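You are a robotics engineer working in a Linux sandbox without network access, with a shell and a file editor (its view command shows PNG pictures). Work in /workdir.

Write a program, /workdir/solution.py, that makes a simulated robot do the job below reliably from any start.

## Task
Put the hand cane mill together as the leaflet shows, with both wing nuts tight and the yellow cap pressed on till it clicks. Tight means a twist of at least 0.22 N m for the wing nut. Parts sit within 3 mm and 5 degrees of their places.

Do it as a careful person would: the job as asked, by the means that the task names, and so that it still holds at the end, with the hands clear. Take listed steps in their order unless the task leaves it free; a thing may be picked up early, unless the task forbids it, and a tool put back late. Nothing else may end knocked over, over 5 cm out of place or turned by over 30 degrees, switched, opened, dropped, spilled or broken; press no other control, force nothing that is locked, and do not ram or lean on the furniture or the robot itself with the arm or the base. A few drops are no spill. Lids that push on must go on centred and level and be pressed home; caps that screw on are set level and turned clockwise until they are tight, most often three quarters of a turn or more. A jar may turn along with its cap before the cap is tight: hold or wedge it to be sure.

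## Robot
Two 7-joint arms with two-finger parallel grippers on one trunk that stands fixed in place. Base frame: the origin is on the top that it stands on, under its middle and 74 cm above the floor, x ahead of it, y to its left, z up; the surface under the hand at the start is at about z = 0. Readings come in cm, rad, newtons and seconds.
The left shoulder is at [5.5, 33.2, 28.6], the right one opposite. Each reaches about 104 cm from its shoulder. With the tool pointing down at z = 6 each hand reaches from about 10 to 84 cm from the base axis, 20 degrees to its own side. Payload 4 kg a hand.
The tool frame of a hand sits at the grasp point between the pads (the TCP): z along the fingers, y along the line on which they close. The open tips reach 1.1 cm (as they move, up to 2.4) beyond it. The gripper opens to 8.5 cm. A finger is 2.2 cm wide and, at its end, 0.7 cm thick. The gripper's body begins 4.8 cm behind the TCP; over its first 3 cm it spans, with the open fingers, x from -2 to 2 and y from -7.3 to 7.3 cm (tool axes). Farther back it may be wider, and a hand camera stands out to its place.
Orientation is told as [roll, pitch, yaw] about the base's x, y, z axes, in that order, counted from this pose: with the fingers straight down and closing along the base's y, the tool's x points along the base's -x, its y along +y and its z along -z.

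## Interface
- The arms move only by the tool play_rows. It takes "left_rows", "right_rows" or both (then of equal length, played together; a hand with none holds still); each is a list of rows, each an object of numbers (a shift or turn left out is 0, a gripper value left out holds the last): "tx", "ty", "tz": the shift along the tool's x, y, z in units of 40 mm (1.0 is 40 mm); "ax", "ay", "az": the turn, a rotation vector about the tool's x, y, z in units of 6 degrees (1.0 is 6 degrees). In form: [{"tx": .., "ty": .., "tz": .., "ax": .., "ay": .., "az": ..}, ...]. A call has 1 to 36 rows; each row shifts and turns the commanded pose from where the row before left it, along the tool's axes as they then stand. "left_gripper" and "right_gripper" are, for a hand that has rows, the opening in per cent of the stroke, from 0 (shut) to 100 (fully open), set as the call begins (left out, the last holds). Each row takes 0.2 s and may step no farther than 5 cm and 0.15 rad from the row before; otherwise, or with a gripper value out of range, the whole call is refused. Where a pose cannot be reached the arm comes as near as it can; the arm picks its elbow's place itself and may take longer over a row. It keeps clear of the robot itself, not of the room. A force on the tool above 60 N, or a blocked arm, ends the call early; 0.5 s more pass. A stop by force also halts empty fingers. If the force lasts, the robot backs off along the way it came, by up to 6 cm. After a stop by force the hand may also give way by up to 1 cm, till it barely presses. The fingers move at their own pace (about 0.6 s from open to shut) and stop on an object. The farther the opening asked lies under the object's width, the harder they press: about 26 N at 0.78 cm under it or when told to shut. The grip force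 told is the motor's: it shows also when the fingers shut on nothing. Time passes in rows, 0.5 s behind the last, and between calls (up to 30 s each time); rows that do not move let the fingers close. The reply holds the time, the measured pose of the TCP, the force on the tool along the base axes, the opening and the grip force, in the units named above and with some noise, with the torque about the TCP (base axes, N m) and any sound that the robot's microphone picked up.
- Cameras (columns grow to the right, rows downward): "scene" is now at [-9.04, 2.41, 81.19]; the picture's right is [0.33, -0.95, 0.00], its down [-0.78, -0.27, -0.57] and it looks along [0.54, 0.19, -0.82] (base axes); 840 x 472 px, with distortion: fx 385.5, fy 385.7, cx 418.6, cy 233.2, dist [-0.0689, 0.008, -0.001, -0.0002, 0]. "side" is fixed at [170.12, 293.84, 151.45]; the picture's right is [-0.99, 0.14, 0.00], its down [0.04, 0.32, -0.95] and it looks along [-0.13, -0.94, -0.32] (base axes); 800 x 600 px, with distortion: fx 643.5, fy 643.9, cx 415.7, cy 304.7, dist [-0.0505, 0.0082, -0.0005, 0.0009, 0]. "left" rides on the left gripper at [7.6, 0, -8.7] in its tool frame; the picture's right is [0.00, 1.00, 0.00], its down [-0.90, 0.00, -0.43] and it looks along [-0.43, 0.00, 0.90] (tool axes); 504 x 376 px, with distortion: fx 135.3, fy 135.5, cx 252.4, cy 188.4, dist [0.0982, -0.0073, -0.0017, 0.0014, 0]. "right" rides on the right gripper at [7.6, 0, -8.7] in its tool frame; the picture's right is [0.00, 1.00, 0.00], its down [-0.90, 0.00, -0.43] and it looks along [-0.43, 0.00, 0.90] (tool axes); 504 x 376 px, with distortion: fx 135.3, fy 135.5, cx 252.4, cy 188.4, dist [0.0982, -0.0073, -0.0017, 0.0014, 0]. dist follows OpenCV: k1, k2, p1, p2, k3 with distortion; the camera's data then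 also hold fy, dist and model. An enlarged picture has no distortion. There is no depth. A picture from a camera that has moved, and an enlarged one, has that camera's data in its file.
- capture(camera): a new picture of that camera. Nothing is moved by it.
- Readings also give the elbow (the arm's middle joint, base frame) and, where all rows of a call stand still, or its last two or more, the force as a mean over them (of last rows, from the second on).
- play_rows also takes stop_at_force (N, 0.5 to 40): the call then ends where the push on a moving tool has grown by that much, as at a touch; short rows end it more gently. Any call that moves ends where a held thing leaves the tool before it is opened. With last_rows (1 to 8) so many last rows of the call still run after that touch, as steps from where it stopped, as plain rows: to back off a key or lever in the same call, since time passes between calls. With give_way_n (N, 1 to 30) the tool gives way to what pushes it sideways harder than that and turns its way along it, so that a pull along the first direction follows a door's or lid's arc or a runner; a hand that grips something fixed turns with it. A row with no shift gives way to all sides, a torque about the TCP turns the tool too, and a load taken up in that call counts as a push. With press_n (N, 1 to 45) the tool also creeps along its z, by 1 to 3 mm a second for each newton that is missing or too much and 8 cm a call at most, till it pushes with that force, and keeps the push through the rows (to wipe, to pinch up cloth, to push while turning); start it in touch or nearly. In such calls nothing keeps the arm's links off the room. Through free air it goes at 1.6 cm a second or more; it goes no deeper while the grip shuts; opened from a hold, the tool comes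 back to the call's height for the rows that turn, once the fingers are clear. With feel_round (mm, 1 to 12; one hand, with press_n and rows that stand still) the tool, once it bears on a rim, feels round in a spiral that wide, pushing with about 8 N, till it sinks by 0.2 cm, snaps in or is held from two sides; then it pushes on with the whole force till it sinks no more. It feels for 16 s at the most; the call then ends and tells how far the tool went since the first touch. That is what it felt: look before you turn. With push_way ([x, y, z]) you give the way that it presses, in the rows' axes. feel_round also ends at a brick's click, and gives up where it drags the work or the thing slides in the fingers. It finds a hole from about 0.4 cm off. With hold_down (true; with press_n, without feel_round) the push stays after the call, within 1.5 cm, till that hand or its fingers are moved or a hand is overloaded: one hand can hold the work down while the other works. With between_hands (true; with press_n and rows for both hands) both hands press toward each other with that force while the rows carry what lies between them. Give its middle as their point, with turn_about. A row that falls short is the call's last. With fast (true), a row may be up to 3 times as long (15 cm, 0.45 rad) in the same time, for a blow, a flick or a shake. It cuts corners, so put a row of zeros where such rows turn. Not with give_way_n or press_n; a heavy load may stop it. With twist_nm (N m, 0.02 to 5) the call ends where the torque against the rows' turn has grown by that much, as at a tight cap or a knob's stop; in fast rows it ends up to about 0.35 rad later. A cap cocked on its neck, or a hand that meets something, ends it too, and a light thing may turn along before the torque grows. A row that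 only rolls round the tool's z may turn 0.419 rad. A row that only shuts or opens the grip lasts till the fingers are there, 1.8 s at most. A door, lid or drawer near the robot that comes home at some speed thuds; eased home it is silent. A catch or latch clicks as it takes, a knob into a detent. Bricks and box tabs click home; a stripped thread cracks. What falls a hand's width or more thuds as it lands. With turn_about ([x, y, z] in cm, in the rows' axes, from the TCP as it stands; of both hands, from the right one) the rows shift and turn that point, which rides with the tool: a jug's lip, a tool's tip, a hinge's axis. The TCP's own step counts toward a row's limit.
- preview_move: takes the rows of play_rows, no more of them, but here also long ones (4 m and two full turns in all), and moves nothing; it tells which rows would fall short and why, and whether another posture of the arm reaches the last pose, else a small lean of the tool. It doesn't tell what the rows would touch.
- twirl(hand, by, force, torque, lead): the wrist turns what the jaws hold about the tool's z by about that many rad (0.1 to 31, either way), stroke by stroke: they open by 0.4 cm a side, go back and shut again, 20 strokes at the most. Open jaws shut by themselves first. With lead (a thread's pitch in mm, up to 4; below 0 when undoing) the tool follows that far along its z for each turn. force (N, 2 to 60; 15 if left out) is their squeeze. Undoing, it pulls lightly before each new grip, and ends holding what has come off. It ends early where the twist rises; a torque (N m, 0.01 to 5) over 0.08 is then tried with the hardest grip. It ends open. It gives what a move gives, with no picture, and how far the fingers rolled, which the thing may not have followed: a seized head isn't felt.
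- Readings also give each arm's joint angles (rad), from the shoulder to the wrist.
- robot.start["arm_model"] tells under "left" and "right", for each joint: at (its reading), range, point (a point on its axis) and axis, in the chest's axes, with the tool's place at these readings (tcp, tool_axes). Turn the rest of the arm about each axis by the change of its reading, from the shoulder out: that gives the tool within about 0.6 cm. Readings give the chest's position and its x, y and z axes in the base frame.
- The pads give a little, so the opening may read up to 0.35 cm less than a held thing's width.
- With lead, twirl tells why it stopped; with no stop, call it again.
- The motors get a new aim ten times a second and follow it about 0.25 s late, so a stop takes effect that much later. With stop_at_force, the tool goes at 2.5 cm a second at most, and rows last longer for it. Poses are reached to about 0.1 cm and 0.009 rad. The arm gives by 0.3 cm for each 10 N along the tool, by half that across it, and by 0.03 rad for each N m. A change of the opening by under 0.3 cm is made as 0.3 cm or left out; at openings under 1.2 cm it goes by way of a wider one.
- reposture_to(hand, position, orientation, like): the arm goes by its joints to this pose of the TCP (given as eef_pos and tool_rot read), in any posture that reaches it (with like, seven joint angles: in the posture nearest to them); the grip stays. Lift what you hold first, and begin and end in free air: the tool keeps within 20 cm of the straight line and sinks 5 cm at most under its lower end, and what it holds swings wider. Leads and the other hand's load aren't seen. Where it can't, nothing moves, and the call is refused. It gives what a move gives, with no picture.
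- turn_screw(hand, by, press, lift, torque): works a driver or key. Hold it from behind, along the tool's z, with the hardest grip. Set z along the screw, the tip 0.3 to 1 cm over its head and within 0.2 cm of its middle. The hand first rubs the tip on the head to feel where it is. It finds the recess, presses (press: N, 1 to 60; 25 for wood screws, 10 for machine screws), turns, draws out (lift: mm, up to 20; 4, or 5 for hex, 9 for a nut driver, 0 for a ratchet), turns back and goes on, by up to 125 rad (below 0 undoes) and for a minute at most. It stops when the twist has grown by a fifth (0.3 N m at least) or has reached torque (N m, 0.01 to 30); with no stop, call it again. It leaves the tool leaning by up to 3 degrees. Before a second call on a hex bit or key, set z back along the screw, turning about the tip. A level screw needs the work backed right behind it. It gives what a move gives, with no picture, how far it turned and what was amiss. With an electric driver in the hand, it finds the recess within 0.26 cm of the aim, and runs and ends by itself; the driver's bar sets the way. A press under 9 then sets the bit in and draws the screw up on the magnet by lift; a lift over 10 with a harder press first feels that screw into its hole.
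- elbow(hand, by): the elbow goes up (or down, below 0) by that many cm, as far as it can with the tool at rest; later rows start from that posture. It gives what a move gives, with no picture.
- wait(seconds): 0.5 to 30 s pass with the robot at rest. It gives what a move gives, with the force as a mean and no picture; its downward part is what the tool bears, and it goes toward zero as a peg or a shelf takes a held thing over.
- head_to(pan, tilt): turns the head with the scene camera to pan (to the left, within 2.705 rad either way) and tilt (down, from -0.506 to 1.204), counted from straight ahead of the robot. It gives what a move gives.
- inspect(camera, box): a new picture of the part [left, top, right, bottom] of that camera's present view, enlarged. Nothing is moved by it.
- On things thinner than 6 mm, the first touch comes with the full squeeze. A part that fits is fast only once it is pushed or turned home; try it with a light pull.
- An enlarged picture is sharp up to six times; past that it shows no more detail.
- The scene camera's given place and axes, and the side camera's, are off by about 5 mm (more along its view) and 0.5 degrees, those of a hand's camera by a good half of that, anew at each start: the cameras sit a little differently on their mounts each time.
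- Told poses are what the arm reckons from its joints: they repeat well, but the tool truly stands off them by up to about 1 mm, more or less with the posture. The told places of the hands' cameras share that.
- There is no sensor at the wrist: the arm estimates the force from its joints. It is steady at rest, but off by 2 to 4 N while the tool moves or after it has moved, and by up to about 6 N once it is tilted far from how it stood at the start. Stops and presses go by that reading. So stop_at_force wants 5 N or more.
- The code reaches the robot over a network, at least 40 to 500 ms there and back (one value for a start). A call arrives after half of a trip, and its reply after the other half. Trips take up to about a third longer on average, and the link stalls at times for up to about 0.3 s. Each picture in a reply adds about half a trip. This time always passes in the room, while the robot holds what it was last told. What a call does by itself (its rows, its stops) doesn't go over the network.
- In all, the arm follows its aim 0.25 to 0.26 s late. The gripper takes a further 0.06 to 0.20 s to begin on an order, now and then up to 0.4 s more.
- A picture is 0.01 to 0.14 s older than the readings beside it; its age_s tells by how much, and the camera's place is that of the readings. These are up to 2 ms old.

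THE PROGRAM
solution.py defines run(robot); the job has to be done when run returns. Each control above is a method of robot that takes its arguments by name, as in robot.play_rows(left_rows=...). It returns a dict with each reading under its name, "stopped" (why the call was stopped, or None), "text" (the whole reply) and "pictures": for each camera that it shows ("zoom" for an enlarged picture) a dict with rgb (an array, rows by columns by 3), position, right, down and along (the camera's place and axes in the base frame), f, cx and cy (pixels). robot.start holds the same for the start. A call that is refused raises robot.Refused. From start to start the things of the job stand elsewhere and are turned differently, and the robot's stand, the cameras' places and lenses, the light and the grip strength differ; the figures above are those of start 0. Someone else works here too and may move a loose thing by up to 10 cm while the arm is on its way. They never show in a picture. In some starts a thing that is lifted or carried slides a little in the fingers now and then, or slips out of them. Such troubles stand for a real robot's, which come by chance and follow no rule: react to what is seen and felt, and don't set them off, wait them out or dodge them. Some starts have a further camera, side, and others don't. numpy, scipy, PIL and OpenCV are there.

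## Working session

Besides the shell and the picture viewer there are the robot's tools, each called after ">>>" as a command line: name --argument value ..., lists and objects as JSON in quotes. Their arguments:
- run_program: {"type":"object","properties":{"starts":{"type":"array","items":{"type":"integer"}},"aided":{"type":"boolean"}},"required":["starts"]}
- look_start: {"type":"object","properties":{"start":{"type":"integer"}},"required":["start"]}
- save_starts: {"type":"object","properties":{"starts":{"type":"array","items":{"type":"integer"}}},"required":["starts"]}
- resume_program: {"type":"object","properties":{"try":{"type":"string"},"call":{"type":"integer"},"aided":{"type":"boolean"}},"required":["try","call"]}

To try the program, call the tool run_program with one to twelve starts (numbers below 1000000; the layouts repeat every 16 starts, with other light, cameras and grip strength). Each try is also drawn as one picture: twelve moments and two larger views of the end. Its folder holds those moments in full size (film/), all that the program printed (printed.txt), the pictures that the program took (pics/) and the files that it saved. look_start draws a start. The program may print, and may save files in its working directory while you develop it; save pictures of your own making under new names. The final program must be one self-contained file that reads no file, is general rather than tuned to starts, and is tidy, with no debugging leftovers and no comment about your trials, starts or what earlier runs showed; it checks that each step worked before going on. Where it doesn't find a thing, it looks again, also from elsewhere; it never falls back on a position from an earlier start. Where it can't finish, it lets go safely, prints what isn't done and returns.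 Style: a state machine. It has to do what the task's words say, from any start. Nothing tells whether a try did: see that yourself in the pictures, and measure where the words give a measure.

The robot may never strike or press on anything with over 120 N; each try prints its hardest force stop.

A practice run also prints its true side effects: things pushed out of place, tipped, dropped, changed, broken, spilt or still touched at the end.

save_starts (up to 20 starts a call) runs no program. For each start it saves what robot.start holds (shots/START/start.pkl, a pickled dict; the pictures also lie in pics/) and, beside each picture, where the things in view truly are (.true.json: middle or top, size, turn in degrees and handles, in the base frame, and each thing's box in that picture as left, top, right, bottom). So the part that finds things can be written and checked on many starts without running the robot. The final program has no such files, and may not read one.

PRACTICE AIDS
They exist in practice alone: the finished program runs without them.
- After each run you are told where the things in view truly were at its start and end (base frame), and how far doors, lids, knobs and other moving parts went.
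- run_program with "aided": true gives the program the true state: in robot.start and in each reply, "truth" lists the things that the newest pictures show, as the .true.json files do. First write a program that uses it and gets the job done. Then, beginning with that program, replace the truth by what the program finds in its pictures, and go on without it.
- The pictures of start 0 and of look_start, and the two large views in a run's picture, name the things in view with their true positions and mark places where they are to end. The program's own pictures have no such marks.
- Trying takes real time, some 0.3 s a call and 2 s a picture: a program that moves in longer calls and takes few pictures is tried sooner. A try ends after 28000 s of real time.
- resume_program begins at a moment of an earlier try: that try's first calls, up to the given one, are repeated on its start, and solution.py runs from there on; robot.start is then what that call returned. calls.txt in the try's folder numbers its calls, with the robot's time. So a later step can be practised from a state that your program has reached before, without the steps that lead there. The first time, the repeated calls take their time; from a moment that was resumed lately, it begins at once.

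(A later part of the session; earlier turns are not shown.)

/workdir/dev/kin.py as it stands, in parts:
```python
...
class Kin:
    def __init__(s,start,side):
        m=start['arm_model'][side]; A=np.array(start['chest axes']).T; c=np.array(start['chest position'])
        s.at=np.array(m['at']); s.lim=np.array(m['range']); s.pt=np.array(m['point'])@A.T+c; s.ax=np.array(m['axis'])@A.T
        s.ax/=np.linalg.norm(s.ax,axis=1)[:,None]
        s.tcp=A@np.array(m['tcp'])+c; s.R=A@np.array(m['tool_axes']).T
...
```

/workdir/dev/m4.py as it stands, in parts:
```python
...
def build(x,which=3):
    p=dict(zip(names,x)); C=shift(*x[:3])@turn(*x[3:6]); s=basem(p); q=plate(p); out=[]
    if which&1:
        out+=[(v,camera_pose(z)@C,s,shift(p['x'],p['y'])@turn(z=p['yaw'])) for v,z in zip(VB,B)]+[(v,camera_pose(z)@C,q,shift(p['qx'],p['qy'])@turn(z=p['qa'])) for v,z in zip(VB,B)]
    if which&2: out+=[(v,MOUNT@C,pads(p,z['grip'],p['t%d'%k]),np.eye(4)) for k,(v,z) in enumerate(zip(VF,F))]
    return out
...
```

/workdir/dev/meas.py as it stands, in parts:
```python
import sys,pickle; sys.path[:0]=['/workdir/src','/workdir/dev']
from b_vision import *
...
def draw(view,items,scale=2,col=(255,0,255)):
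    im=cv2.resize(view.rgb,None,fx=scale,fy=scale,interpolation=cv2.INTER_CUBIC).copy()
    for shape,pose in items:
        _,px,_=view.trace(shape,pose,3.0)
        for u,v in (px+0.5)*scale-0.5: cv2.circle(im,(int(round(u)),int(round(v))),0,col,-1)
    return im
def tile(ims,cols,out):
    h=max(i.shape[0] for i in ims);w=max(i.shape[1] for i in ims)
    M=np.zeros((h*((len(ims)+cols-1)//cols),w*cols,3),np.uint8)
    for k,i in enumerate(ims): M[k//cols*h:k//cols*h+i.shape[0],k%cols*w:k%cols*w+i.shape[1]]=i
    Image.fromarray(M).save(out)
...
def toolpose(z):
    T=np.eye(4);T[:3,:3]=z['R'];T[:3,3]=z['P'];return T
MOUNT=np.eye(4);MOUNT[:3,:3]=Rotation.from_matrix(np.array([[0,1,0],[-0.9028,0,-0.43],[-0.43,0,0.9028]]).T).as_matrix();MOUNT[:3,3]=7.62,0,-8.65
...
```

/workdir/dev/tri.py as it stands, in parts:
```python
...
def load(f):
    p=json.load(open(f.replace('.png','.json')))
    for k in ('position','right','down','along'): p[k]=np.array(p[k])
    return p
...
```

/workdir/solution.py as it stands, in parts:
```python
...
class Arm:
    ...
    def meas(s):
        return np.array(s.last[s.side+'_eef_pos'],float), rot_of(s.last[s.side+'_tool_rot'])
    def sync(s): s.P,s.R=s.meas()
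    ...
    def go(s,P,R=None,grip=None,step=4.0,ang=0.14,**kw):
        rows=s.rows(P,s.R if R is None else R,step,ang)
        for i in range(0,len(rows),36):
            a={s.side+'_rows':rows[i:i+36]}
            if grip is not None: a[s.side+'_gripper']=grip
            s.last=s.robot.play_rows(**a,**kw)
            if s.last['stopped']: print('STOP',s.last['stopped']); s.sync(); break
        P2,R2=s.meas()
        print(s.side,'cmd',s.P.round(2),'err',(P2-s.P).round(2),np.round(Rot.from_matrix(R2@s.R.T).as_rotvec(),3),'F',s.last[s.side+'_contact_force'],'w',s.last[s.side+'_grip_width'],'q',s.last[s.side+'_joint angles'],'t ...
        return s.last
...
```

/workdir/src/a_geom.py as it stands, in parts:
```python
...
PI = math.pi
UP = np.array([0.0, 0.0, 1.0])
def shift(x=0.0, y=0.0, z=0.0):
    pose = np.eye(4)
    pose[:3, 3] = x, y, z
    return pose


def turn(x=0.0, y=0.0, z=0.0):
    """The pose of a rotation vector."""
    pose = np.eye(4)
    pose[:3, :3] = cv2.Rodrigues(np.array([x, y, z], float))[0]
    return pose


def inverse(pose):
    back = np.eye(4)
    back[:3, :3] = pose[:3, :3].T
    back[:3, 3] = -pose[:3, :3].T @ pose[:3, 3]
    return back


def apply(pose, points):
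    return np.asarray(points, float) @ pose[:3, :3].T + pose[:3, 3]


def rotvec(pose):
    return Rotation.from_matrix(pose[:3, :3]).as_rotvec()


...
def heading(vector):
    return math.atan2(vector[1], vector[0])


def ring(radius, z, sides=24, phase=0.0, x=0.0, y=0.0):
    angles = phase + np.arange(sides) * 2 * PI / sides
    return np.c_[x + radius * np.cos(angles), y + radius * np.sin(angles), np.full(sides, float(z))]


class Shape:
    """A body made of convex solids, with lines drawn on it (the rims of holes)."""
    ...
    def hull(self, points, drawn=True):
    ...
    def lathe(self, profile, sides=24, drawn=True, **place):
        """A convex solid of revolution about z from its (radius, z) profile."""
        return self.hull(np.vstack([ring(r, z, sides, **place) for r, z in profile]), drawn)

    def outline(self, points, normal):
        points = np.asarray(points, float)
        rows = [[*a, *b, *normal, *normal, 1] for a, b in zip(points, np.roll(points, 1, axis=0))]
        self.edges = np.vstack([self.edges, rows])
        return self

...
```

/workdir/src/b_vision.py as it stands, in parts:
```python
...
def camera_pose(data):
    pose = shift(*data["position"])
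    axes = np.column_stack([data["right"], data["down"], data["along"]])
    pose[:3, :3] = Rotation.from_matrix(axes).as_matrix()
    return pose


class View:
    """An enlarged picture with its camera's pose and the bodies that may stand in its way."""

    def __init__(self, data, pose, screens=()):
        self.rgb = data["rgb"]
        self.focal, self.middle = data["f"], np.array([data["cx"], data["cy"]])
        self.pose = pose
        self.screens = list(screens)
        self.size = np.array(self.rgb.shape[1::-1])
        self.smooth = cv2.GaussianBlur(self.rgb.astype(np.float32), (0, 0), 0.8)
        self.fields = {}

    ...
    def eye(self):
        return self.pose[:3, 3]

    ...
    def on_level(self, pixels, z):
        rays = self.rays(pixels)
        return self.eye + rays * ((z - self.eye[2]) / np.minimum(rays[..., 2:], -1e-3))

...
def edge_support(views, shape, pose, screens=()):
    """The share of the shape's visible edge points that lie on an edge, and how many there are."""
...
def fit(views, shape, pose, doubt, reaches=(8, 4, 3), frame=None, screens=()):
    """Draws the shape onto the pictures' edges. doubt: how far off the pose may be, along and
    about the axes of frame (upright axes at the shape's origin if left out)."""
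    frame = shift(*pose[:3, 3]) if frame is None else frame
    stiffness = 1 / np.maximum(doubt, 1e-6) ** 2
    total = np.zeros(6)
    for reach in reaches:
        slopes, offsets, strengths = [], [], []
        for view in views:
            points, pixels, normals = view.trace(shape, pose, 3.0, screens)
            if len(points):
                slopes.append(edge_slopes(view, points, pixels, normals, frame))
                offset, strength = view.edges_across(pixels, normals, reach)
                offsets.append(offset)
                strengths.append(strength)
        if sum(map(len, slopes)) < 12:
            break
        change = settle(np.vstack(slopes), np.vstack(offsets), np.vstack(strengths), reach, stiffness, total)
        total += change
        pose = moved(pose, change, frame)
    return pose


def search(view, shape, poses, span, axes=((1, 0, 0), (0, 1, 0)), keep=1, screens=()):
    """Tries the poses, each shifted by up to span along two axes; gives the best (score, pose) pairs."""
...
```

```bash
mkdir -p /workdir/src && cd /workdir && cat > src/c_shapes.py <<'E'
from b_vision import *  # DEV


# ----------------------------------------------------------------------------------------------
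# The shapes of the mill's parts and of the hand. A part's origin is under its middle or its bore.
# ----------------------------------------------------------------------------------------------
PITCH = 5.5  # from one roller to the next
POST = 12.5  # from the middle roller to a post
BOSS_TOP, POST_TOP, STUD_TOP = 4.6, 14.2, 17.0
POCKET = (-2.75, -4.5)
POCKET_FLOOR = 2.6
NECK, FLANGE = 1.3, 1.2  # the heights of a bush's two steps
STUB = 2.2  # under a roller's body
PLATE_THICKNESS = 1.4
GEAR_HEIGHT, HUB_HEIGHT = 2.4, 1.8


def rectangle(x, y, z, middle=(0.0, 0.0)):
    return [(middle[0] + a * x, middle[1] + b * y, z) for a, b in ((1, 1), (1, -1), (-1, -1), (-1, 1))]


def base_shape():
    """x runs along the rollers toward the spout's end, y away from the guide's pocket."""
    shape = Shape().box((-14.9, 14.9), (-7.06, 5.36), (0, 1.0), False).box((-8.5, 8.5), (-2.2, 2.2), (0, BOSS_TOP), False)
    shape.outline(rectangle(8.5, 2.2, BOSS_TOP), UP).outline(rectangle(14.9, 6.21, 3.8, (0, -0.85)), UP)
    shape.box((-5.73, 0.23), (-6.08, -2.92), (0, POCKET_FLOOR), False)
    shape.outline(rectangle(2.55, 1.15, BOSS_TOP, POCKET), UP).outline(rectangle(2.975, 1.575, BOSS_TOP, POCKET), UP)
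    for x in (-PITCH, 0, PITCH):
        shape.outline(ring(1.03, BOSS_TOP, x=x), UP)
    for x in (-POST, POST):
        shape.lathe([(0.9, 4.0), (0.9, POST_TOP)], x=x)
        shape.lathe([(0.4, POST_TOP + 0.02), (0.4, STUD_TOP - 0.1), (0.3, STUD_TOP)], x=x)
    return shape


def bush_shape():
    shape = Shape().lathe([(0.9, 0), (1.0, 0.1), (1.0, NECK - 0.01)]).lathe([(1.6, NECK), (1.6, 2.4), (1.5, 2.5)])
    return shape.outline(ring(0.63, 2.5), UP).outline(ring(0.63, 0), -UP)


def roller_shape(long):
    shape = Shape().lathe([(0.6, 0), (0.6, STUB - 0.01)]).lathe([(2.6, STUB), (2.6, 10.2)], 32)
    shape.lathe([(0.6, 10.21), (0.6, 13.2)]).lathe([(0.577, 13.21), (0.577, 17.4 if long else 15.4)], 6)
    return shape.lathe([(0.4, 17.41), (0.4, 18.8)]) if long else shape


def plate_shape():
    shape = Shape().box((-14.5, 14.5), (-2.2, 2.2), (0, PLATE_THICKNESS))
    for x, radius in ((-POST, 0.44), (-PITCH, 1.03), (0, 1.03), (PITCH, 1.03), (POST, 0.44)):
        shape.outline(ring(radius, PLATE_THICKNESS, x=x), UP).outline(ring(radius, 0, x=x), -UP)
    return shape


def nut_shape():
    shape = Shape().lathe([(0.9, 0), (0.75, 1.25)])
    wing = ((0.85, 0.3), (1.69, 0.6), (2.1, 1.9), (1.85, 2.5), (1.12, 2.5), (0.74, 1.4))
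    for side in (-1, 1):
        shape.hull([(side * x, y, z) for x, z in wing for y in (-0.2, 0.2)])
    return shape.outline(ring(0.43, 0), -UP).outline(ring(0.43, 1.25), UP)


def gear_shape():
    shape = Shape().lathe([(2.57, 0), (2.57, 1.2)], 30, False).lathe([(1.25, 1.21), (1.25, 2.3), (1.15, GEAR_HEIGHT)])
    tooth = ((2.57, -0.068), (2.95, -0.031), (2.95, 0.031), (2.57, 0.068))
    teeth = np.array([(radius * math.cos(angle + off), radius * math.sin(angle + off), 0)
                      for angle in (np.arange(30) + 0.5) * PI / 15 for radius, off in tooth])
    shape.outline(teeth + 1.2 * UP, UP).outline(teeth, -UP)
    return shape.outline(ring(0.6, GEAR_HEIGHT, 6), UP).outline(ring(0.6, 0, 6), -UP)


def crank_shape():
    shape = Shape().lathe([(1.3, 0), (1.3, HUB_HEIGHT)]).box((1.0, 12.1), (-0.83, 0.83), (0.95, 1.7))
    shape.lathe([(0.8, 1.71), (1.15, 3.4), (1.15, 7.0), (0.8, 7.8)], x=11.0).lathe([(0.8, 0), (0.8, 0.94)], 6, False, x=11.0)
    return shape.outline(ring(0.6, HUB_HEIGHT, 6), UP).outline(ring(0.6, 0, 6), -UP)


def cap_shape():
    return Shape().lathe([(1.2, 0), (1.2, 1.9), (0.9, 2.2)]).outline(ring(0.42, 0), -UP)


def guide_shape():
    shape = Shape().box((-2.5, 2.5), (-1.1, 1.1), (0, 9.0))
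    for side in (-1, 1):
        shape.outline(apply(shift(0, side * 1.1, 6.2) @ turn(x=PI / 2), ring(1.4, 0)), (0, side, 0))
    return shape


def rack_shape():
    shape = Shape().box((-12, 12), (-4, 4), (0, 2.5))
    for x in (-8, 0, 8):
        shape.outline(ring(0.7, 2.5, x=x), UP)
    return shape


def tip_reach(width):
    """How far beyond the TCP the finger tips stand at this opening."""
    return math.sqrt(5.715 ** 2 - (width / 2 - 0.55) ** 2) - 3.28


def finger_shape(width):
    """The fingers in the tool frame, as the hand's camera sees them."""
    shape, tip, half = Shape(), tip_reach(width), width / 2
    face = [(side * 1.1, tip - 3.75) for side in (-1, 1)]
    face += [(side * 0.55 * (1 + math.cos(angle)), tip - 0.55 * (1 - math.sin(angle)))
             for side in (-1, 1) for angle in np.linspace(0, PI / 2, 4)]
    for side in (-1, 1):
        for layer in ((0.002, 0.15), (0.152, 0.65)):
            shape.hull([(x, side * (half + y), z) for x, z in face for y in layer])
        shape.box((-1.9, 1.9), (side * (half + 0.1), side * (half + 2.5)), (tip - 6, tip - 4.0), False)
        shape.box((-0.7, 0.7), (side * (half + 0.66), side * (half + 1.3)), (tip - 4, tip - 0.7), False)
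    return shape
E
cat > src/d_arm.py <<'E'
from c_shapes import *  # DEV


# ----------------------------------------------------------------------------------------------
# The arms
# ----------------------------------------------------------------------------------------------
DOWN = np.diag([-1.0, 1.0, -1.0, 1.0])  # the tool's pose when its angles read zero
HALF_TURN = np.diag([-1.0, -1.0, 1.0, 1.0])
UPPER_ARM, FOREARM, WRIST_TO_TCP = 42.08, 31.43, 30.95
STROKE = 8.5
# Postures are (azimuth, shoulder, elbow, forearm roll, wrist, hand roll), with the elbow up.
LOWEST = np.array([-2.7, -0.9, 0.25, -2.5, 0.3, -2.85])
HIGHEST = np.array([2.7, 1.75, 2.5, 2.5, 2.0, 2.85])


def lens_pixels(lens, pose, points):
    """Where points show in the whole picture of a camera with this lens data and pose."""
    local = apply(inverse(pose), points)
    flat = np.clip(local[:, :2] / np.maximum(local[:, 2:], 1e-3), -2, 2)
    square = (flat ** 2).sum(1, keepdims=True)
    bend = lens.get("dist", (0, 0))
    return flat * (1 + bend[0] * square + bend[1] * square ** 2) * lens["f"] + (lens["cx"], lens["cy"])


def box_around(lens, pose, points):
    """The part of a camera's picture that holds the points, shaped like the whole picture."""
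    size = np.array(lens["rgb"].shape[1::-1], float)
    pixels = lens_pixels(lens, pose, points)
    low, high = pixels.min(0), pixels.max(0)
    half = size / 2 * np.clip(((high - low) / size).max(), 1 / 6, 0.99)
    middle = np.clip((low + high) / 2, half, size - 1 - half)
    return [int(round(value)) for value in (*(middle - half), *(middle + half))]


class Link:
    """The robot, with its newest readings."""

    def __init__(self, robot):
        self.robot = robot
        self.readings = dict(robot.start)

    def call(self, control, **arguments):
        reply = getattr(self.robot, control)(**arguments)
        self.readings.update(reply)
        return reply


class Arm:
    """One arm with its gripper and its camera."""

    def __init__(self, link, side):
        self.link, self.side = link, side
        self.sign = 1 if side == "left" else -1
        start = link.robot.start
        joints = np.array(start["arm_model"][side]["point"])
        self.shoulder = start["chest position"] + np.array([*joints[0, :2], joints[1, 2]]) @ np.array(start["chest axes"])
        self.lens = start["pictures"][side]
        self.mount = inverse(self.pose) @ camera_pose(self.lens)  # the camera in the tool frame, as told
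        self.trim = np.eye(4)  # from the camera as told to the camera as it sits
        self.aim = self.pose  # the pose that the arm was last told to take

    def reading(self, name):
        return np.array(self.link.readings[f"{self.side}_{name}"], float)

    @property
    def pose(self):
        pose = shift(*self.reading("eef_pos"))
        pose[:3, :3] = Rotation.from_euler("xyz", self.reading("tool_rot")).as_matrix()
        return pose @ DOWN

    @property
    def width(self):
        return float(self.reading("grip_width"))

    def postures(self, poses):
        """The postures for a stack of tool poses, and by how much they stay within their limits."""
        wrist = poses[..., :3, 3] - WRIST_TO_TCP * poses[..., :3, 2] - self.shoulder
        azimuth, out = np.arctan2(wrist[..., 1], wrist[..., 0]), np.hypot(wrist[..., 0], wrist[..., 1])
        fold = ((wrist ** 2).sum(-1) - UPPER_ARM ** 2 - FOREARM ** 2) / (2 * UPPER_ARM * FOREARM)
        elbow = np.arccos(np.clip(fold, -1, 1))
        lean = np.arctan2(out, wrist[..., 2]) - np.arctan2(FOREARM * np.sin(elbow), UPPER_ARM + FOREARM * np.cos(elbow))
        c, s, dip_c, dip_s = np.cos(azimuth), np.sin(azimuth), np.cos(lean + elbow), np.sin(lean + elbow)
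        forearm = np.stack([np.stack([c * dip_c, s * dip_c, -dip_s], -1), np.stack([-s, c, 0 * c], -1),
                            np.stack([c * dip_s, s * dip_s, dip_c], -1)], -2)
        hand = forearm @ (poses @ HALF_TURN)[..., :3, :3]
        postures = np.stack([azimuth, lean, elbow, np.arctan2(hand[..., 1, 2], hand[..., 0, 2]),
                             np.arccos(np.clip(hand[..., 2, 2], -1, 1)), np.arctan2(hand[..., 2, 1], -hand[..., 2, 0])], -1)
        return postures, np.minimum(postures - LOWEST, HIGHEST - postures).min(-1)

    def pose_in(self, posture):
        azimuth, lean, elbow, forearm_roll, wrist, hand_roll = posture
        pose = shift(*self.shoulder) @ turn(z=azimuth) @ turn(y=lean) @ shift(z=UPPER_ARM) @ turn(y=elbow) @ shift(z=FOREARM)
        return pose @ turn(z=forearm_roll) @ turn(y=wrist) @ turn(z=hand_roll) @ shift(z=WRIST_TO_TCP) @ HALF_TURN

    def rows_through(self, poses, pace):
        """The rows that lead from the present aim through the poses, none longer than pace."""
        rows, here = [], self.aim
        for pose in poses:
            way, twist = pose[:3, 3] - here[:3, 3], rotvec(inverse(here) @ pose)
            count = max(1, math.ceil(max(np.linalg.norm(way) / pace, np.linalg.norm(twist) / min(0.145, pace / 12))))
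            for _ in range(count):
                step = here[:3, :3].T @ way / count
                values = [*step / 4.0, *np.degrees(twist / count) / 6.0]
                rows.append({name: round(float(value), 6) for name, value in zip(("tx", "ty", "tz", "ax", "ay", "az"), values)})
                here = here @ shift(*step) @ turn(*twist / count)
        return rows

    def follow(self, poses, pace=4.8, opening=None, **options):
        """Plays the rows through the poses. Gives the reason why they were stopped, if they were."""
        rows = self.rows_through(poses, pace)
        if opening is not None:
            options[f"{self.side}_gripper"] = float(np.clip(opening / STROKE * 100, 0, 100))
        stopped = None
        while rows and not stopped:
            stopped = self.link.call("play_rows", **{f"{self.side}_rows": rows[:36]}, **options)["stopped"]
            rows = rows[36:]
        off = inverse(poses[-1]) @ self.pose
        strayed = np.linalg.norm(off[:3, 3]) > 0.6 or np.linalg.norm(rotvec(off)) > 0.05
        self.aim = self.pose if stopped or strayed or "press_n" in options else poses[-1]
        return stopped or ("fell short" if strayed else None)

    def grip(self, opening):
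        return self.follow([self.aim], opening=opening)

    def look(self, points):
        """An enlarged picture from the hand's camera that holds the points."""
        box = box_around(self.lens, self.pose @ self.mount, points)
        data = self.link.call("inspect", camera=self.side, box=box)["pictures"]["zoom"]
        view = View(data, camera_pose(data) @ self.trim)
        view.tool = camera_pose(data) @ inverse(self.mount)
        view.screens.append((finger_shape(self.width), view.tool))
        return view

    def calibrate(self):
        """Finds how the camera truly sits, from where the fingers show."""
        fingers = finger_shape(self.width)
        view = self.look(apply(self.pose, [(x, y * (self.width / 2 + 1.6), z) for x, z in ((-1.5, 2.5), (1.5, -1.5)) for y in (-1, 1)]))
        view.screens, view.pose = [], self.mount
        found = [(0, np.eye(4))]
        for size in np.linspace(-1.0, 1.0, 9):
            found += search(view, fingers, [shift(*self.mount[:3, 2] * size)], 0.8, self.mount[:3, :2].T)
        pose = fit([view], fingers, max(found, key=lambda result: result[0])[1], np.array([0.3] * 3 + [0.004] * 3), (10, 6, 4, 3))
        support = edge_support([view], fingers, pose)[0]
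        self.trim = inverse(self.mount) @ inverse(pose) @ self.mount
        return support, view, pose
E
cat > dev/build.py <<'E'
"""python3 dev/build.py [extra.py ...] [--upto letter]: joins src/*.py (and extras) into solution.py"""
import sys,glob,re,os
args=sys.argv[1:]; upto='z'
if '--upto' in args: i=args.index('--upto'); upto=args[i+1]; del args[i:i+2]
files=[f for f in sorted(glob.glob('/workdir/src/*.py')) if os.path.basename(f)[0]<=upto]+args
out=[]
for f in files:
    lines=[l for l in open(f).read().split('\n') if not l.rstrip().endswith('# DEV')]
    out.append('\n'.join(lines).strip('\n'))
open('/workdir/solution.py','w').write('\n\n\n'.join(out)+'\n')
import py_compile; py_compile.compile('/workdir/solution.py',cfile='/tmp/x.pyc',doraise=True)
print(sum(o.count('\n')+3 for o in out),'lines')
E
python3 - <<'E'
import sys; sys.path[:0]=['src','dev']
from d_arm import *
from meas import draw,tile
import pickle,time
class R: start=pickle.load(open('shots/0/start.pkl','rb'))
L=Link(R); A=Arm(L,'right'); B=Arm(L,'left')
for a in(A,B):
    c,m=a.postures(a.pose); print(a.shoulder,c,m,a.reading('joint angles'),np.abs(a.pose_in(c)-a.pose).max()); print(a.mount)
ims=[]
for run in('006_start2','008_start0'):
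  for z in pickle.load(open(f'runs/{run}/shots.pkl','rb')):
    if z['tag']!='fing': continue
    a=A if z['side']=='right' else B
    L.readings[a.side+'_grip_width']=z['grip']
    a.look=lambda p:View(z,np.eye(4))
    t=time.time(); s,v,p=a.calibrate(); print(run,z['side'],z['grip'],round(s,2),a.trim[:3,3],rotvec(a.trim),round(time.time()-t,2))
    ims.append(draw(v,[(finger_shape(z['grip']),p)],0.8))
tile(ims,4,'/tmp/a.png')
E
```

```text
[  6.   -33.01  28.59] [ 0.83   0.376  1.292 -0.001  1.472 -2.312] 0.5276612470516555 [ 0.831  0.377  0.007  1.292 -0.002  1.473  2.318] 7.549516567451064e-15
[[ 0.001 -0.902 -0.431  7.693]
 [ 1.     0.001  0.001 -0.06 ]
 [-0.001 -0.431  0.902 -8.725]
 [ 0.     0.     0.     1.   ]]
[ 6.   32.99 28.59] [ 0.441 -0.09   1.577  0.     1.655 -2.701] 0.14913959149968203 [-1.114 -0.094 -0.579  1.562 -0.051  1.658 -2.611] 7.105427357601002e-15
[[ 0.001 -0.902 -0.431  7.59 ]
 [ 1.     0.     0.001  0.   ]
 [-0.001 -0.431  0.902 -8.58 ]
 [ 0.     0.     0.     1.   ]]
006_start2 right 8.51 0.86 [-0.058 -0.247 -0.183] [-0.002  0.     0.002] 0.06
006_start2 right 8.51 0.85 [ 0.019 -0.204 -0.128] [ 0.001 -0.004  0.003] 0.07
006_start2 right 6.4 0.87 [-0.059 -0.235 -0.155] [-0.001 -0.     0.001] 0.05
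006_start2 right 6.4 0.82 [-0.019 -0.217 -0.101] [ 0.    -0.002  0.003] 0.06
006_start2 right 4.19 0.96 [-0.059 -0.216 -0.113] [0.    0.    0.001] 0.04
006_start2 right 4.19 0.92 [-0.024 -0.215 -0.066] [ 0.001 -0.002  0.003] 0.06
006_start2 right 2.11 0.94 [-0.06  -0.231 -0.13 ] [-0.001  0.     0.002] 0.05
006_start2 right 2.11 0.97 [-0.058 -0.247 -0.1  ] [-0.002 -0.     0.002] 0.08
006_start2 right 0.0 0.66 [ 0.035 -0.291 -0.804] [ 0.001 -0.003  0.   ] 0.04
006_start2 right 0.0 0.59 [ 0.049 -0.231 -0.06 ] [-0.    -0.002  0.   ] 0.07
008_start0 right 8.53 0.93 [ 0.012  0.212 -0.556] [-0.002 -0.002 -0.001] 0.06
008_start0 right 5.92 0.96 [ 0.022  0.212 -0.528] [-0.001 -0.003 -0.   ] 0.05
008_start0 right 3.44 0.98 [ 0.027  0.179 -0.555] [-0.003 -0.004 -0.   ] 0.05
008_start0 right 1.24 0.94 [ 0.029  0.139 -0.57 ] [-0.005 -0.004  0.   ] 0.06
008_start0 right 0.0 0.57 [ 0.028  0.215 -0.91 ] [-0.    -0.008  0.007] 0.07
```

View /tmp/a.png

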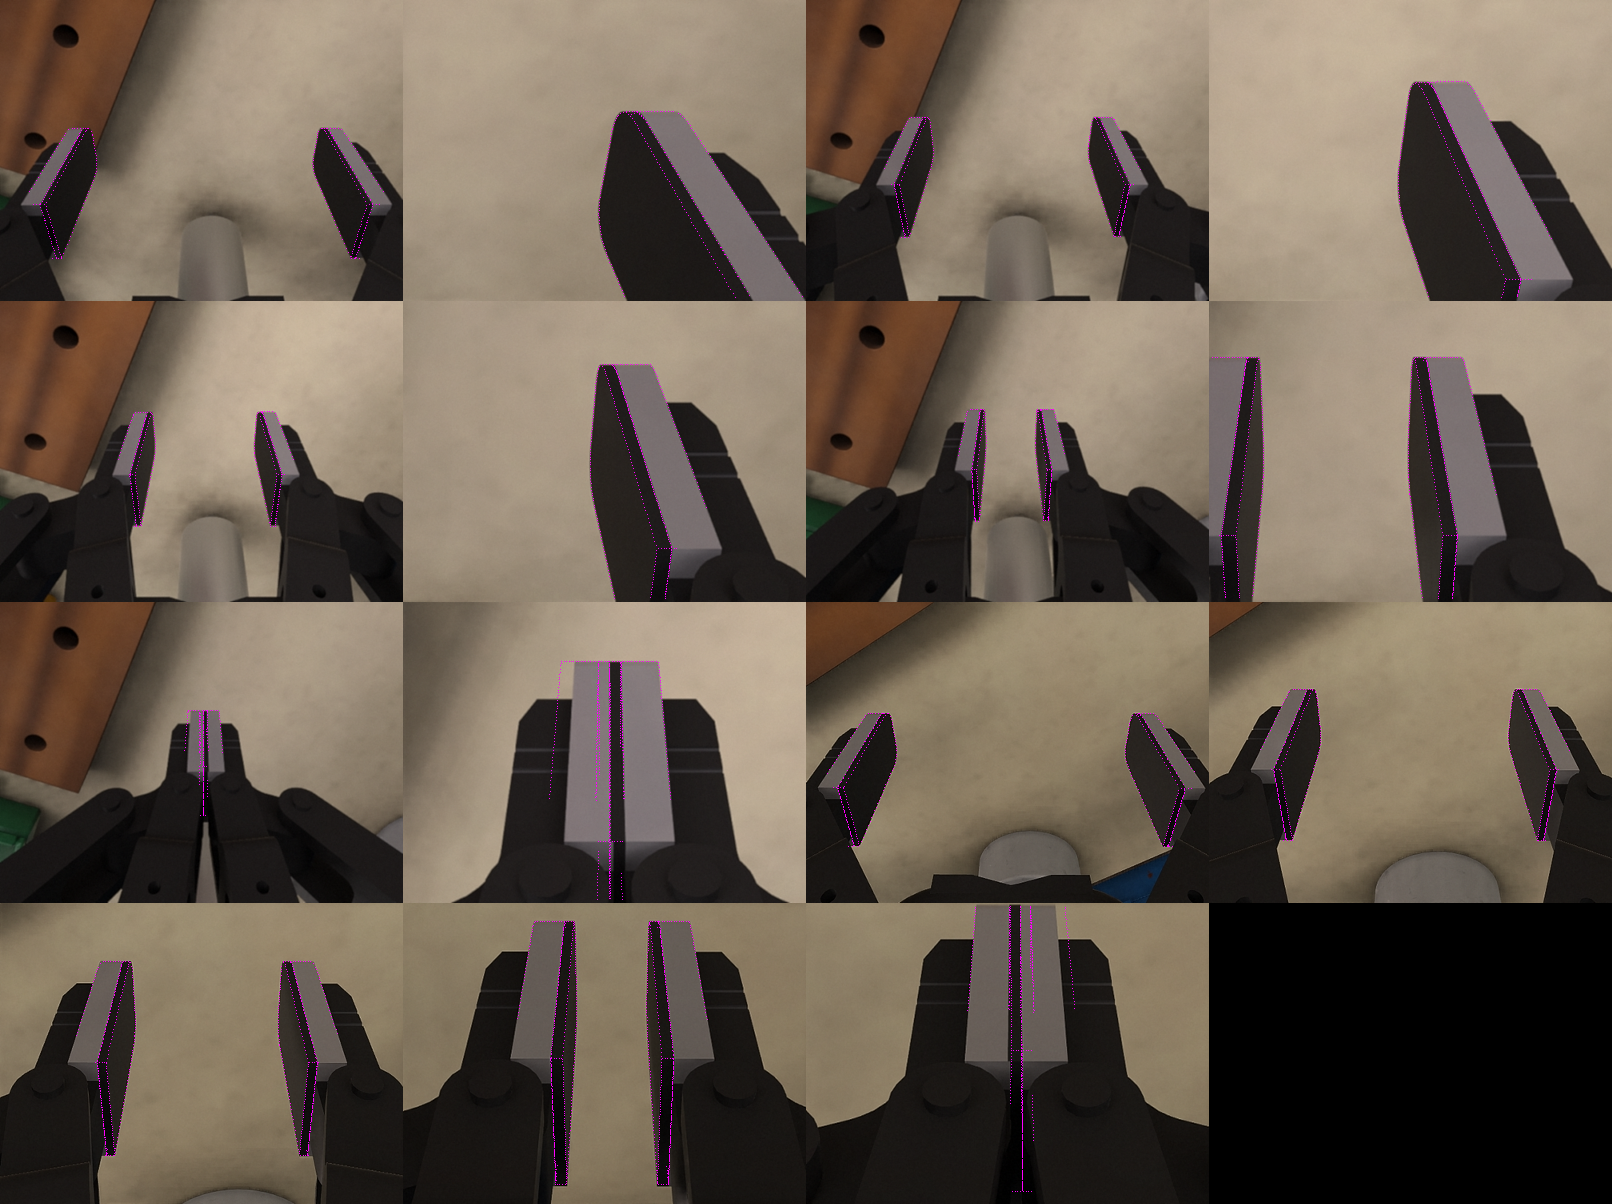

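```bash
cd /workdir && python3 - <<'E'
import sys; sys.path[:0]=['src','dev']
from meas import *
for run in('006_start2','008_start0','005_start0'):
  for z in pickle.load(open(f'runs/{run}/shots.pkl','rb'))[::2]:
    if 'side' not in z: continue
    d=toolpose(z)@MOUNT; c=camera_pose(z)
    print(run,z['side'],z['tag'],z['P'],'world diff',c[:3,3]-d[:3,3],'tool',z['R'].T@(c[:3,3]-d[:3,3]),rotvec(inverse(d)@c)*1000)
for s in range(0,16,3):
    d=pickle.load(open(f'shots/{s}/start.pkl','rb'))
    for side in('left','right'):
        T=shift(*d[side+'_eef_pos']);T[:3,:3]=Rotation.from_euler('xyz',d[side+'_tool_rot']).as_matrix()@np.diag([-1,1,-1])
        print(s,side,T[:3,3],(inverse(T)@camera_pose(d['pictures'][side]))[:3,3],np.array(d['arm_model'][side]['tcp'])+d['chest position']-T[:3,3])
E
```

```text
006_start2 left base [31.95 29.48 29.8 ] world diff [-0.081 -0.043 -0.08 ] tool [ 0.043 -0.081  0.08 ] [ 0.412 -0.003  0.931]
006_start2 left base [40.98 23.31 26.9 ] world diff [-0.056 -0.    -0.032] tool [ 0.028 -0.032  0.048] [ 0.616 -1.058  0.268]
006_start2 left base [38.51 32.96 29.74] world diff [-0.074 -0.004 -0.043] tool [-0.004 -0.074  0.043] [ 0.447 -1.375 -0.159]
006_start2 left base [38.48 44.57 27.48] world diff [-0.018 -0.027 -0.079] tool [ 0.006 -0.018  0.083] [ 1.462 -2.546 -0.778]
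006_start2 left base [40.22 26.95 29.  ] world diff [-0.036 -0.096 -0.087] tool [-0.111  0.037  0.067] [ 0.188 -1.364 -0.295]
006_start2 left base [46.43 25.01 29.84] world diff [-0.013 -0.019 -0.075] tool [-0.013  0.02   0.075] [-1.312 -0.719  0.676]
006_start2 left base [40.16 23.05 28.93] world diff [ 0.002 -0.038 -0.044] tool [0.021 0.023 0.049] [-1.332  0.358  0.513]
006_start2 left base [38.54 17.06 29.78] world diff [-0.054 -0.033 -0.065] tool [0.033 0.054 0.065] [-0.339  0.962  0.317]
006_start2 left base [38.51  5.46 27.43] world diff [-0.051 -0.053 -0.051] tool [0.069 0.051 0.027] [-0.431  0.39   0.677]
006_start2 left base [32.34 20.03 29.77] world diff [-0.066 -0.042 -0.085] tool [0.078 0.009 0.085] [0.114 0.045 0.989]
006_start2 right fing [ 28.02 -10.01  11.97] world diff [0.015 0.102 0.073] tool [-0.087 -0.056 -0.073] [-1.255 -1.043  0.751]
006_start2 right fing [ 28.02 -10.01  11.97] world diff [0.015 0.102 0.073] tool [-0.087 -0.056 -0.073] [-1.277 -1.11   0.751]
006_start2 right fing [ 28.02 -10.01  11.97] world diff [0.015 0.102 0.073] tool [-0.087 -0.056 -0.073] [-1.296 -1.064  0.751]
006_start2 right fing [ 28.02 -10.01  11.97] world diff [0.015 0.102 0.073] tool [-0.087 -0.056 -0.073] [-1.286 -1.11   0.797]
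006_start2 right fing [ 28.02 -10.01  11.97] world diff [0.015 0.102 0.073] tool [-0.087 -0.056 -0.073] [-1.236 -1.089  0.751]
008_start0 right fing [ 21.97 -14.    13.97] world diff [-0.055 -0.109  0.058] tool [ 0.021  0.12  -0.058] [-0.932 -0.107  0.159]
008_start0 right fing [ 21.97 -14.    13.97] world diff [-0.055 -0.109  0.058] tool [ 0.021  0.12  -0.058] [-0.932 -0.107  0.159]
008_start0 right base [38.66 17.22 35.19] world diff [-0.077 -0.161  0.095] tool [ 0.172  0.049 -0.096] [-0.109 -1.017  0.459]
008_start0 right base [39.4  20.37 32.76] world diff [-0.103 -0.047  0.016] tool [-0.054  0.091 -0.045] [-0.262 -1.298  3.01 ]
008_start0 right base [28.01  3.24 28.37] world diff [-0.082 -0.125  0.04 ] tool [ 0.102  0.008 -0.116] [-1.449  1.653 -1.122]
005_start0 left gear [38.59 59.55 11.05] world diff [ 0.004 -0.044 -0.078] tool [-0.037 -0.044  0.068] [-2.697  1.998 -0.8  ]
005_start0 left nut [44.33 44.13 16.79] world diff [ 0.057 -0.007 -0.061] tool [-0.077 -0.008  0.031] [-1.294 -0.406  0.5  ]
005_start0 left nut [38.34 46.97 16.63] world diff [ 0.068  0.025 -0.048] tool [-0.03   0.067  0.048] [0.736 0.442 0.5  ]
005_start0 left guide [44.77 53.37 18.3 ] world diff [ 0.04   0.051 -0.032] tool [-0.052  0.     0.05 ] [-0.92  -0.973  1.625]
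005_start0 left crank [53.86 69.75 20.7 ] world diff [ 0.029 -0.006  0.006] tool [-0.02  -0.02  -0.013] [-3.108 -1.104 -1.   ]
005_start0 left guide [48.38 67.15 19.69] world diff [ 0.033  0.034 -0.061] tool [0.044 0.024 0.059] [ 1.313  0.665 -0.455]
005_start0 right roller [ 38.51 -13.82  14.75] world diff [-0.058 -0.034  0.075] tool [ 0.036 -0.042 -0.084] [ 0.553  0.753 -1.409]
005_start0 right bush [50.81 -8.61 11.48] world diff [-0.064 -0.028  0.028] tool [ 0.053 -0.028 -0.046] [ 1.264 -2.334 -1.95 ]
0 left [30.89 44.73 42.18] [ 7.59  0.   -8.58] [-0.01 -0.01  0.  ]
0 right [37.62  1.47 33.73] [ 7.693 -0.06  -8.725] [0.   0.01 0.02]
3 left [35.91 51.41 36.55] [ 7.62 -0.05 -8.6 ] [-0.01  0.    0.03]
3 right [37.54  2.36 29.5 ] [ 7.73  0.04 -8.71] [0.   0.   0.02]
6 left [16.85 66.29 32.84] [ 7.62   0.055 -8.61 ] [-0.03 -0.01  0.  ]
6 right [37.36  4.33 33.72] [ 7.603 -0.103 -8.725] [ 0.   -0.02 -0.01]
9 left [36.43 45.22 39.67] [ 7.61   0.075 -8.61 ] [-0.01  0.01  0.01]
9 right [37.31  4.51 29.48] [ 7.6  -0.14 -8.72] [ 0.01  0.   -0.  ]
12 left [40.6  42.63 40.56] [ 7.58  -0.025 -8.58 ] [-0.01  0.01  0.  ]
12 right [45.96  0.47 37.83] [ 7.75 -0.03 -8.71] [-0.01  0.   -0.01]
15 left [42.08 34.46 40.01] [ 7.681 -0.057 -8.598] [0. 0. 0.]
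15 right [37.41 -3.95 35.7 ] [ 7.63   0.083 -8.71 ] [ 0.02 -0.01 -0.01]
```

```bash
cd /workdir && python3 - <<'E'
import re
p='src/b_vision.py'; s=open(p).read()
s=s.replace('''    """An enlarged picture with its camera's pose and the bodies that may stand in its way."""''','''    """A picture without distortion, with its camera's pose and the bodies that may stand in its way."""''')
s=s.replace('''        self.focal, self.middle = data["f"], np.array([data["cx"], data["cy"]])
''','''        self.focal, self.middle = data["f"], np.array([data["cx"], data["cy"]])
        if "dist" in data:
            lens = np.array([[self.focal, 0, data["cx"]], [0, self.focal, data["cy"]], [0, 0, 1]])
            self.rgb = cv2.undistort(self.rgb, lens, np.array(data["dist"], float))
''')
open(p,'w').write(s)
p='src/d_arm.py'; s=open(p).read()
s=s.replace('''STROKE = 8.5
''','''STROKE = 8.5
MOUNT = shift(7.62, 0, -8.65) @ turn(y=-0.4445) @ turn(z=PI / 2)  # a hand's camera in its tool frame
''')
s=s.replace('''        self.mount = inverse(self.pose) @ camera_pose(self.lens)  # the camera in the tool frame, as told
        self.trim = np.eye(4)  # from the camera as told to the camera as it sits
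''','''        self.mount = MOUNT
''')
a=s.index('    def look(self'); 
s=s[:a]+'''    def look(self, points):
        """An enlarged picture from the hand's camera that holds the points."""
        box = box_around(self.lens, self.pose @ MOUNT, points)
        data = self.link.call("inspect", camera=self.side, box=box)["pictures"]["zoom"]
        return View(data, self.pose @ self.mount, [(finger_shape(self.width), self.pose)])

    def calibrate(self):
        """Finds how the camera truly sits from where the half-open fingers show. True if that worked."""
        fingers = finger_shape(self.width)
        view = self.look(apply(self.pose, [(x, y * (self.width / 2 + 1.8), z) for x, z in ((-1.6, 3), (1.6, -2)) for y in (-1, 1)]))
        view.screens, view.pose = [], MOUNT
        depths = [shift(*MOUNT[:3, 2] * depth) for depth in np.linspace(-1.0, 1.0, 9)]
        fits = [fit([view], fingers, pose, np.array([0.3] * 3 + [0.004] * 3), (10, 6, 4, 3))
                for _, pose in search(view, fingers, depths, 0.8, MOUNT[:3, :2].T, keep=3)]
        support, pose = max(((edge_support([view], fingers, pose)[0], pose) for pose in fits), key=lambda result: result[0])
        if support > 0.6:
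            self.mount = inverse(pose) @ MOUNT
        return support > 0.6
'''
open(p,'w').write(s)
E
python3 - <<'E'
import sys; sys.path[:0]=['/workdir/src','/workdir/dev']
from d_arm import *
from meas import draw,tile
import pickle,time
print(MOUNT)
B=base_shape(); ims=[]
for s in range(16):
    d=pickle.load(open(f'/workdir/shots/{s}/start.pkl','rb'))['pictures']['scene']; v=View(d,camera_pose(d))
    t=time.time()
    r,g,b=np.moveaxis(v.smooth+4,2,0); m=((g>1.25*r)&(g>1.05*b)).astype(np.uint8)
    m=cv2.morphologyEx(m,cv2.MORPH_CLOSE,np.ones((3,3)))
    dt=cv2.distanceTransform(m,cv2.DIST_L2,3); k=np.unravel_index(cv2.GaussianBlur(m.astype(np.float32),(0,0),18).argmax(),m.shape)
    X=v.on_level(np.array([k[1],k[0]],float),2.5)
    res=search(v,B,[shift(X[0],X[1])@turn(z=a) for a in np.arange(72)*PI/36],9,keep=6)
    out=[]
    for sc,p in res:
        p=fit([v],B,p,np.array([1,1,1e-6,1e-6,1e-6,.1]),(5,3,2)); out.append((edge_support([v],B,p)[0],sc,p))
    out.sort(key=lambda o:-o[0]); e,sc,p=out[0]
    print(s,X[:2],p[:2,3],round(math.degrees(heading(p[:,0])),1),round(e,2),round(sc,2),[ (round(o[0],2),round(math.degrees(heading(o[2][:,0])))) for o in out[1:]],round(time.time()-t,2))
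    im=draw(v,[(B,p)],2); c=(v.pixels(p[:3,3])*2).astype(int); ims.append(im[max(0,c[1]-140):c[1]+120,max(0,c[0]-190):c[0]+190])
tile(ims,4,'/tmp/a.png')
E
```

```text
[[ 0.    -0.903 -0.43   7.62 ]
 [ 1.     0.     0.     0.   ]
 [ 0.    -0.43   0.903 -8.65 ]
 [ 0.     0.     0.     1.   ]]
0 [42.526 27.329] [39.857 25.105] 89.9 0.85 0.43 [(0.85, 90), (0.84, 90), (0.71, -90), (0.71, -90), (0.71, -90)] 0.29
1 [41.383 12.275] [39.704 10.607] 45.3 0.88 0.45 [(0.87, 45), (0.87, 45), (0.7, -134), (0.63, -131), (0.58, -139)] 0.3
2 [40.424 26.526] [39.806 26.207] 90.2 0.84 0.41 [(0.84, 90), (0.84, 90), (0.72, -90), (0.72, -90), (0.61, -86)] 0.28
3 [32.676 27.937] [29.612 25.403] 90.4 0.87 0.46 [(0.87, 90), (0.87, 90), (0.78, -90), (0.78, -90), (0.78, -90)] 0.28
4 [41.34 24.64] [40.314 24.266] 89.6 0.87 0.41 [(0.86, 90), (0.86, 90), (0.75, -90), (0.75, -90), (0.75, -90)] 0.28
5 [41.258 25.1  ] [40.516 25.66 ] 89.9 0.83 0.47 [(0.82, 90), (0.82, 90), (0.74, -90), (0.73, -90), (0.6, -86)] 0.29
6 [22.187 24.689] [20.621 24.531] 89.6 0.88 0.46 [(0.88, 90), (0.88, 90), (0.75, -90), (0.75, -90), (0.74, -90)] 0.29
7 [32.052 24.996] [29.977 25.229] 90.5 0.88 0.43 [(0.88, 90), (0.88, 90), (0.76, -90), (0.76, -90), (0.75, -90)] 0.29
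8 [41.256 22.8  ] [39.599 24.775] 90.1 0.85 0.5 [(0.85, 90), (0.85, 90), (0.73, -90), (0.64, -88), (0.62, -95)] 0.29
9 [43.019 25.27 ] [39.988 25.107] 89.8 0.83 0.47 [(0.83, 90), (0.82, 90), (0.72, -90), (0.72, -90), (0.68, -89)] 0.28
10 [40.032 25.319] [39.603 25.144] 89.5 0.89 0.48 [(0.89, 89), (0.88, 89), (0.79, -90), (0.79, -90), (0.75, -89)] 0.28
11 [21.324 23.957] [20.234 25.264] 89.8 0.87 0.49 [(0.87, 90), (0.75, -90), (0.74, -90), (0.74, 92), (0.73, -90)] 0.28
12 [40.023 25.536] [38.812 25.272] 90.3 0.84 0.41 [(0.83, 90), (0.83, 90), (0.74, -90), (0.74, -90), (0.74, -90)] 0.29
13 [37.972 19.486] [35.049 19.87 ] 90.0 0.86 0.43 [(0.86, 90), (0.86, 90), (0.8, -90), (0.79, -90), (0.79, -90)] 0.3
14 [30.911 24.354] [30.231 24.789] 90.2 0.89 0.42 [(0.89, 90), (0.89, 90), (0.79, -90), (0.79, -90), (0.64, -88)] 0.29
15 [30.512 24.906] [29.668 24.902] 89.8 0.86 0.45 [(0.86, 90), (0.85, 90), (0.77, -90), (0.77, -90), (0.77, -90)] 0.28
```

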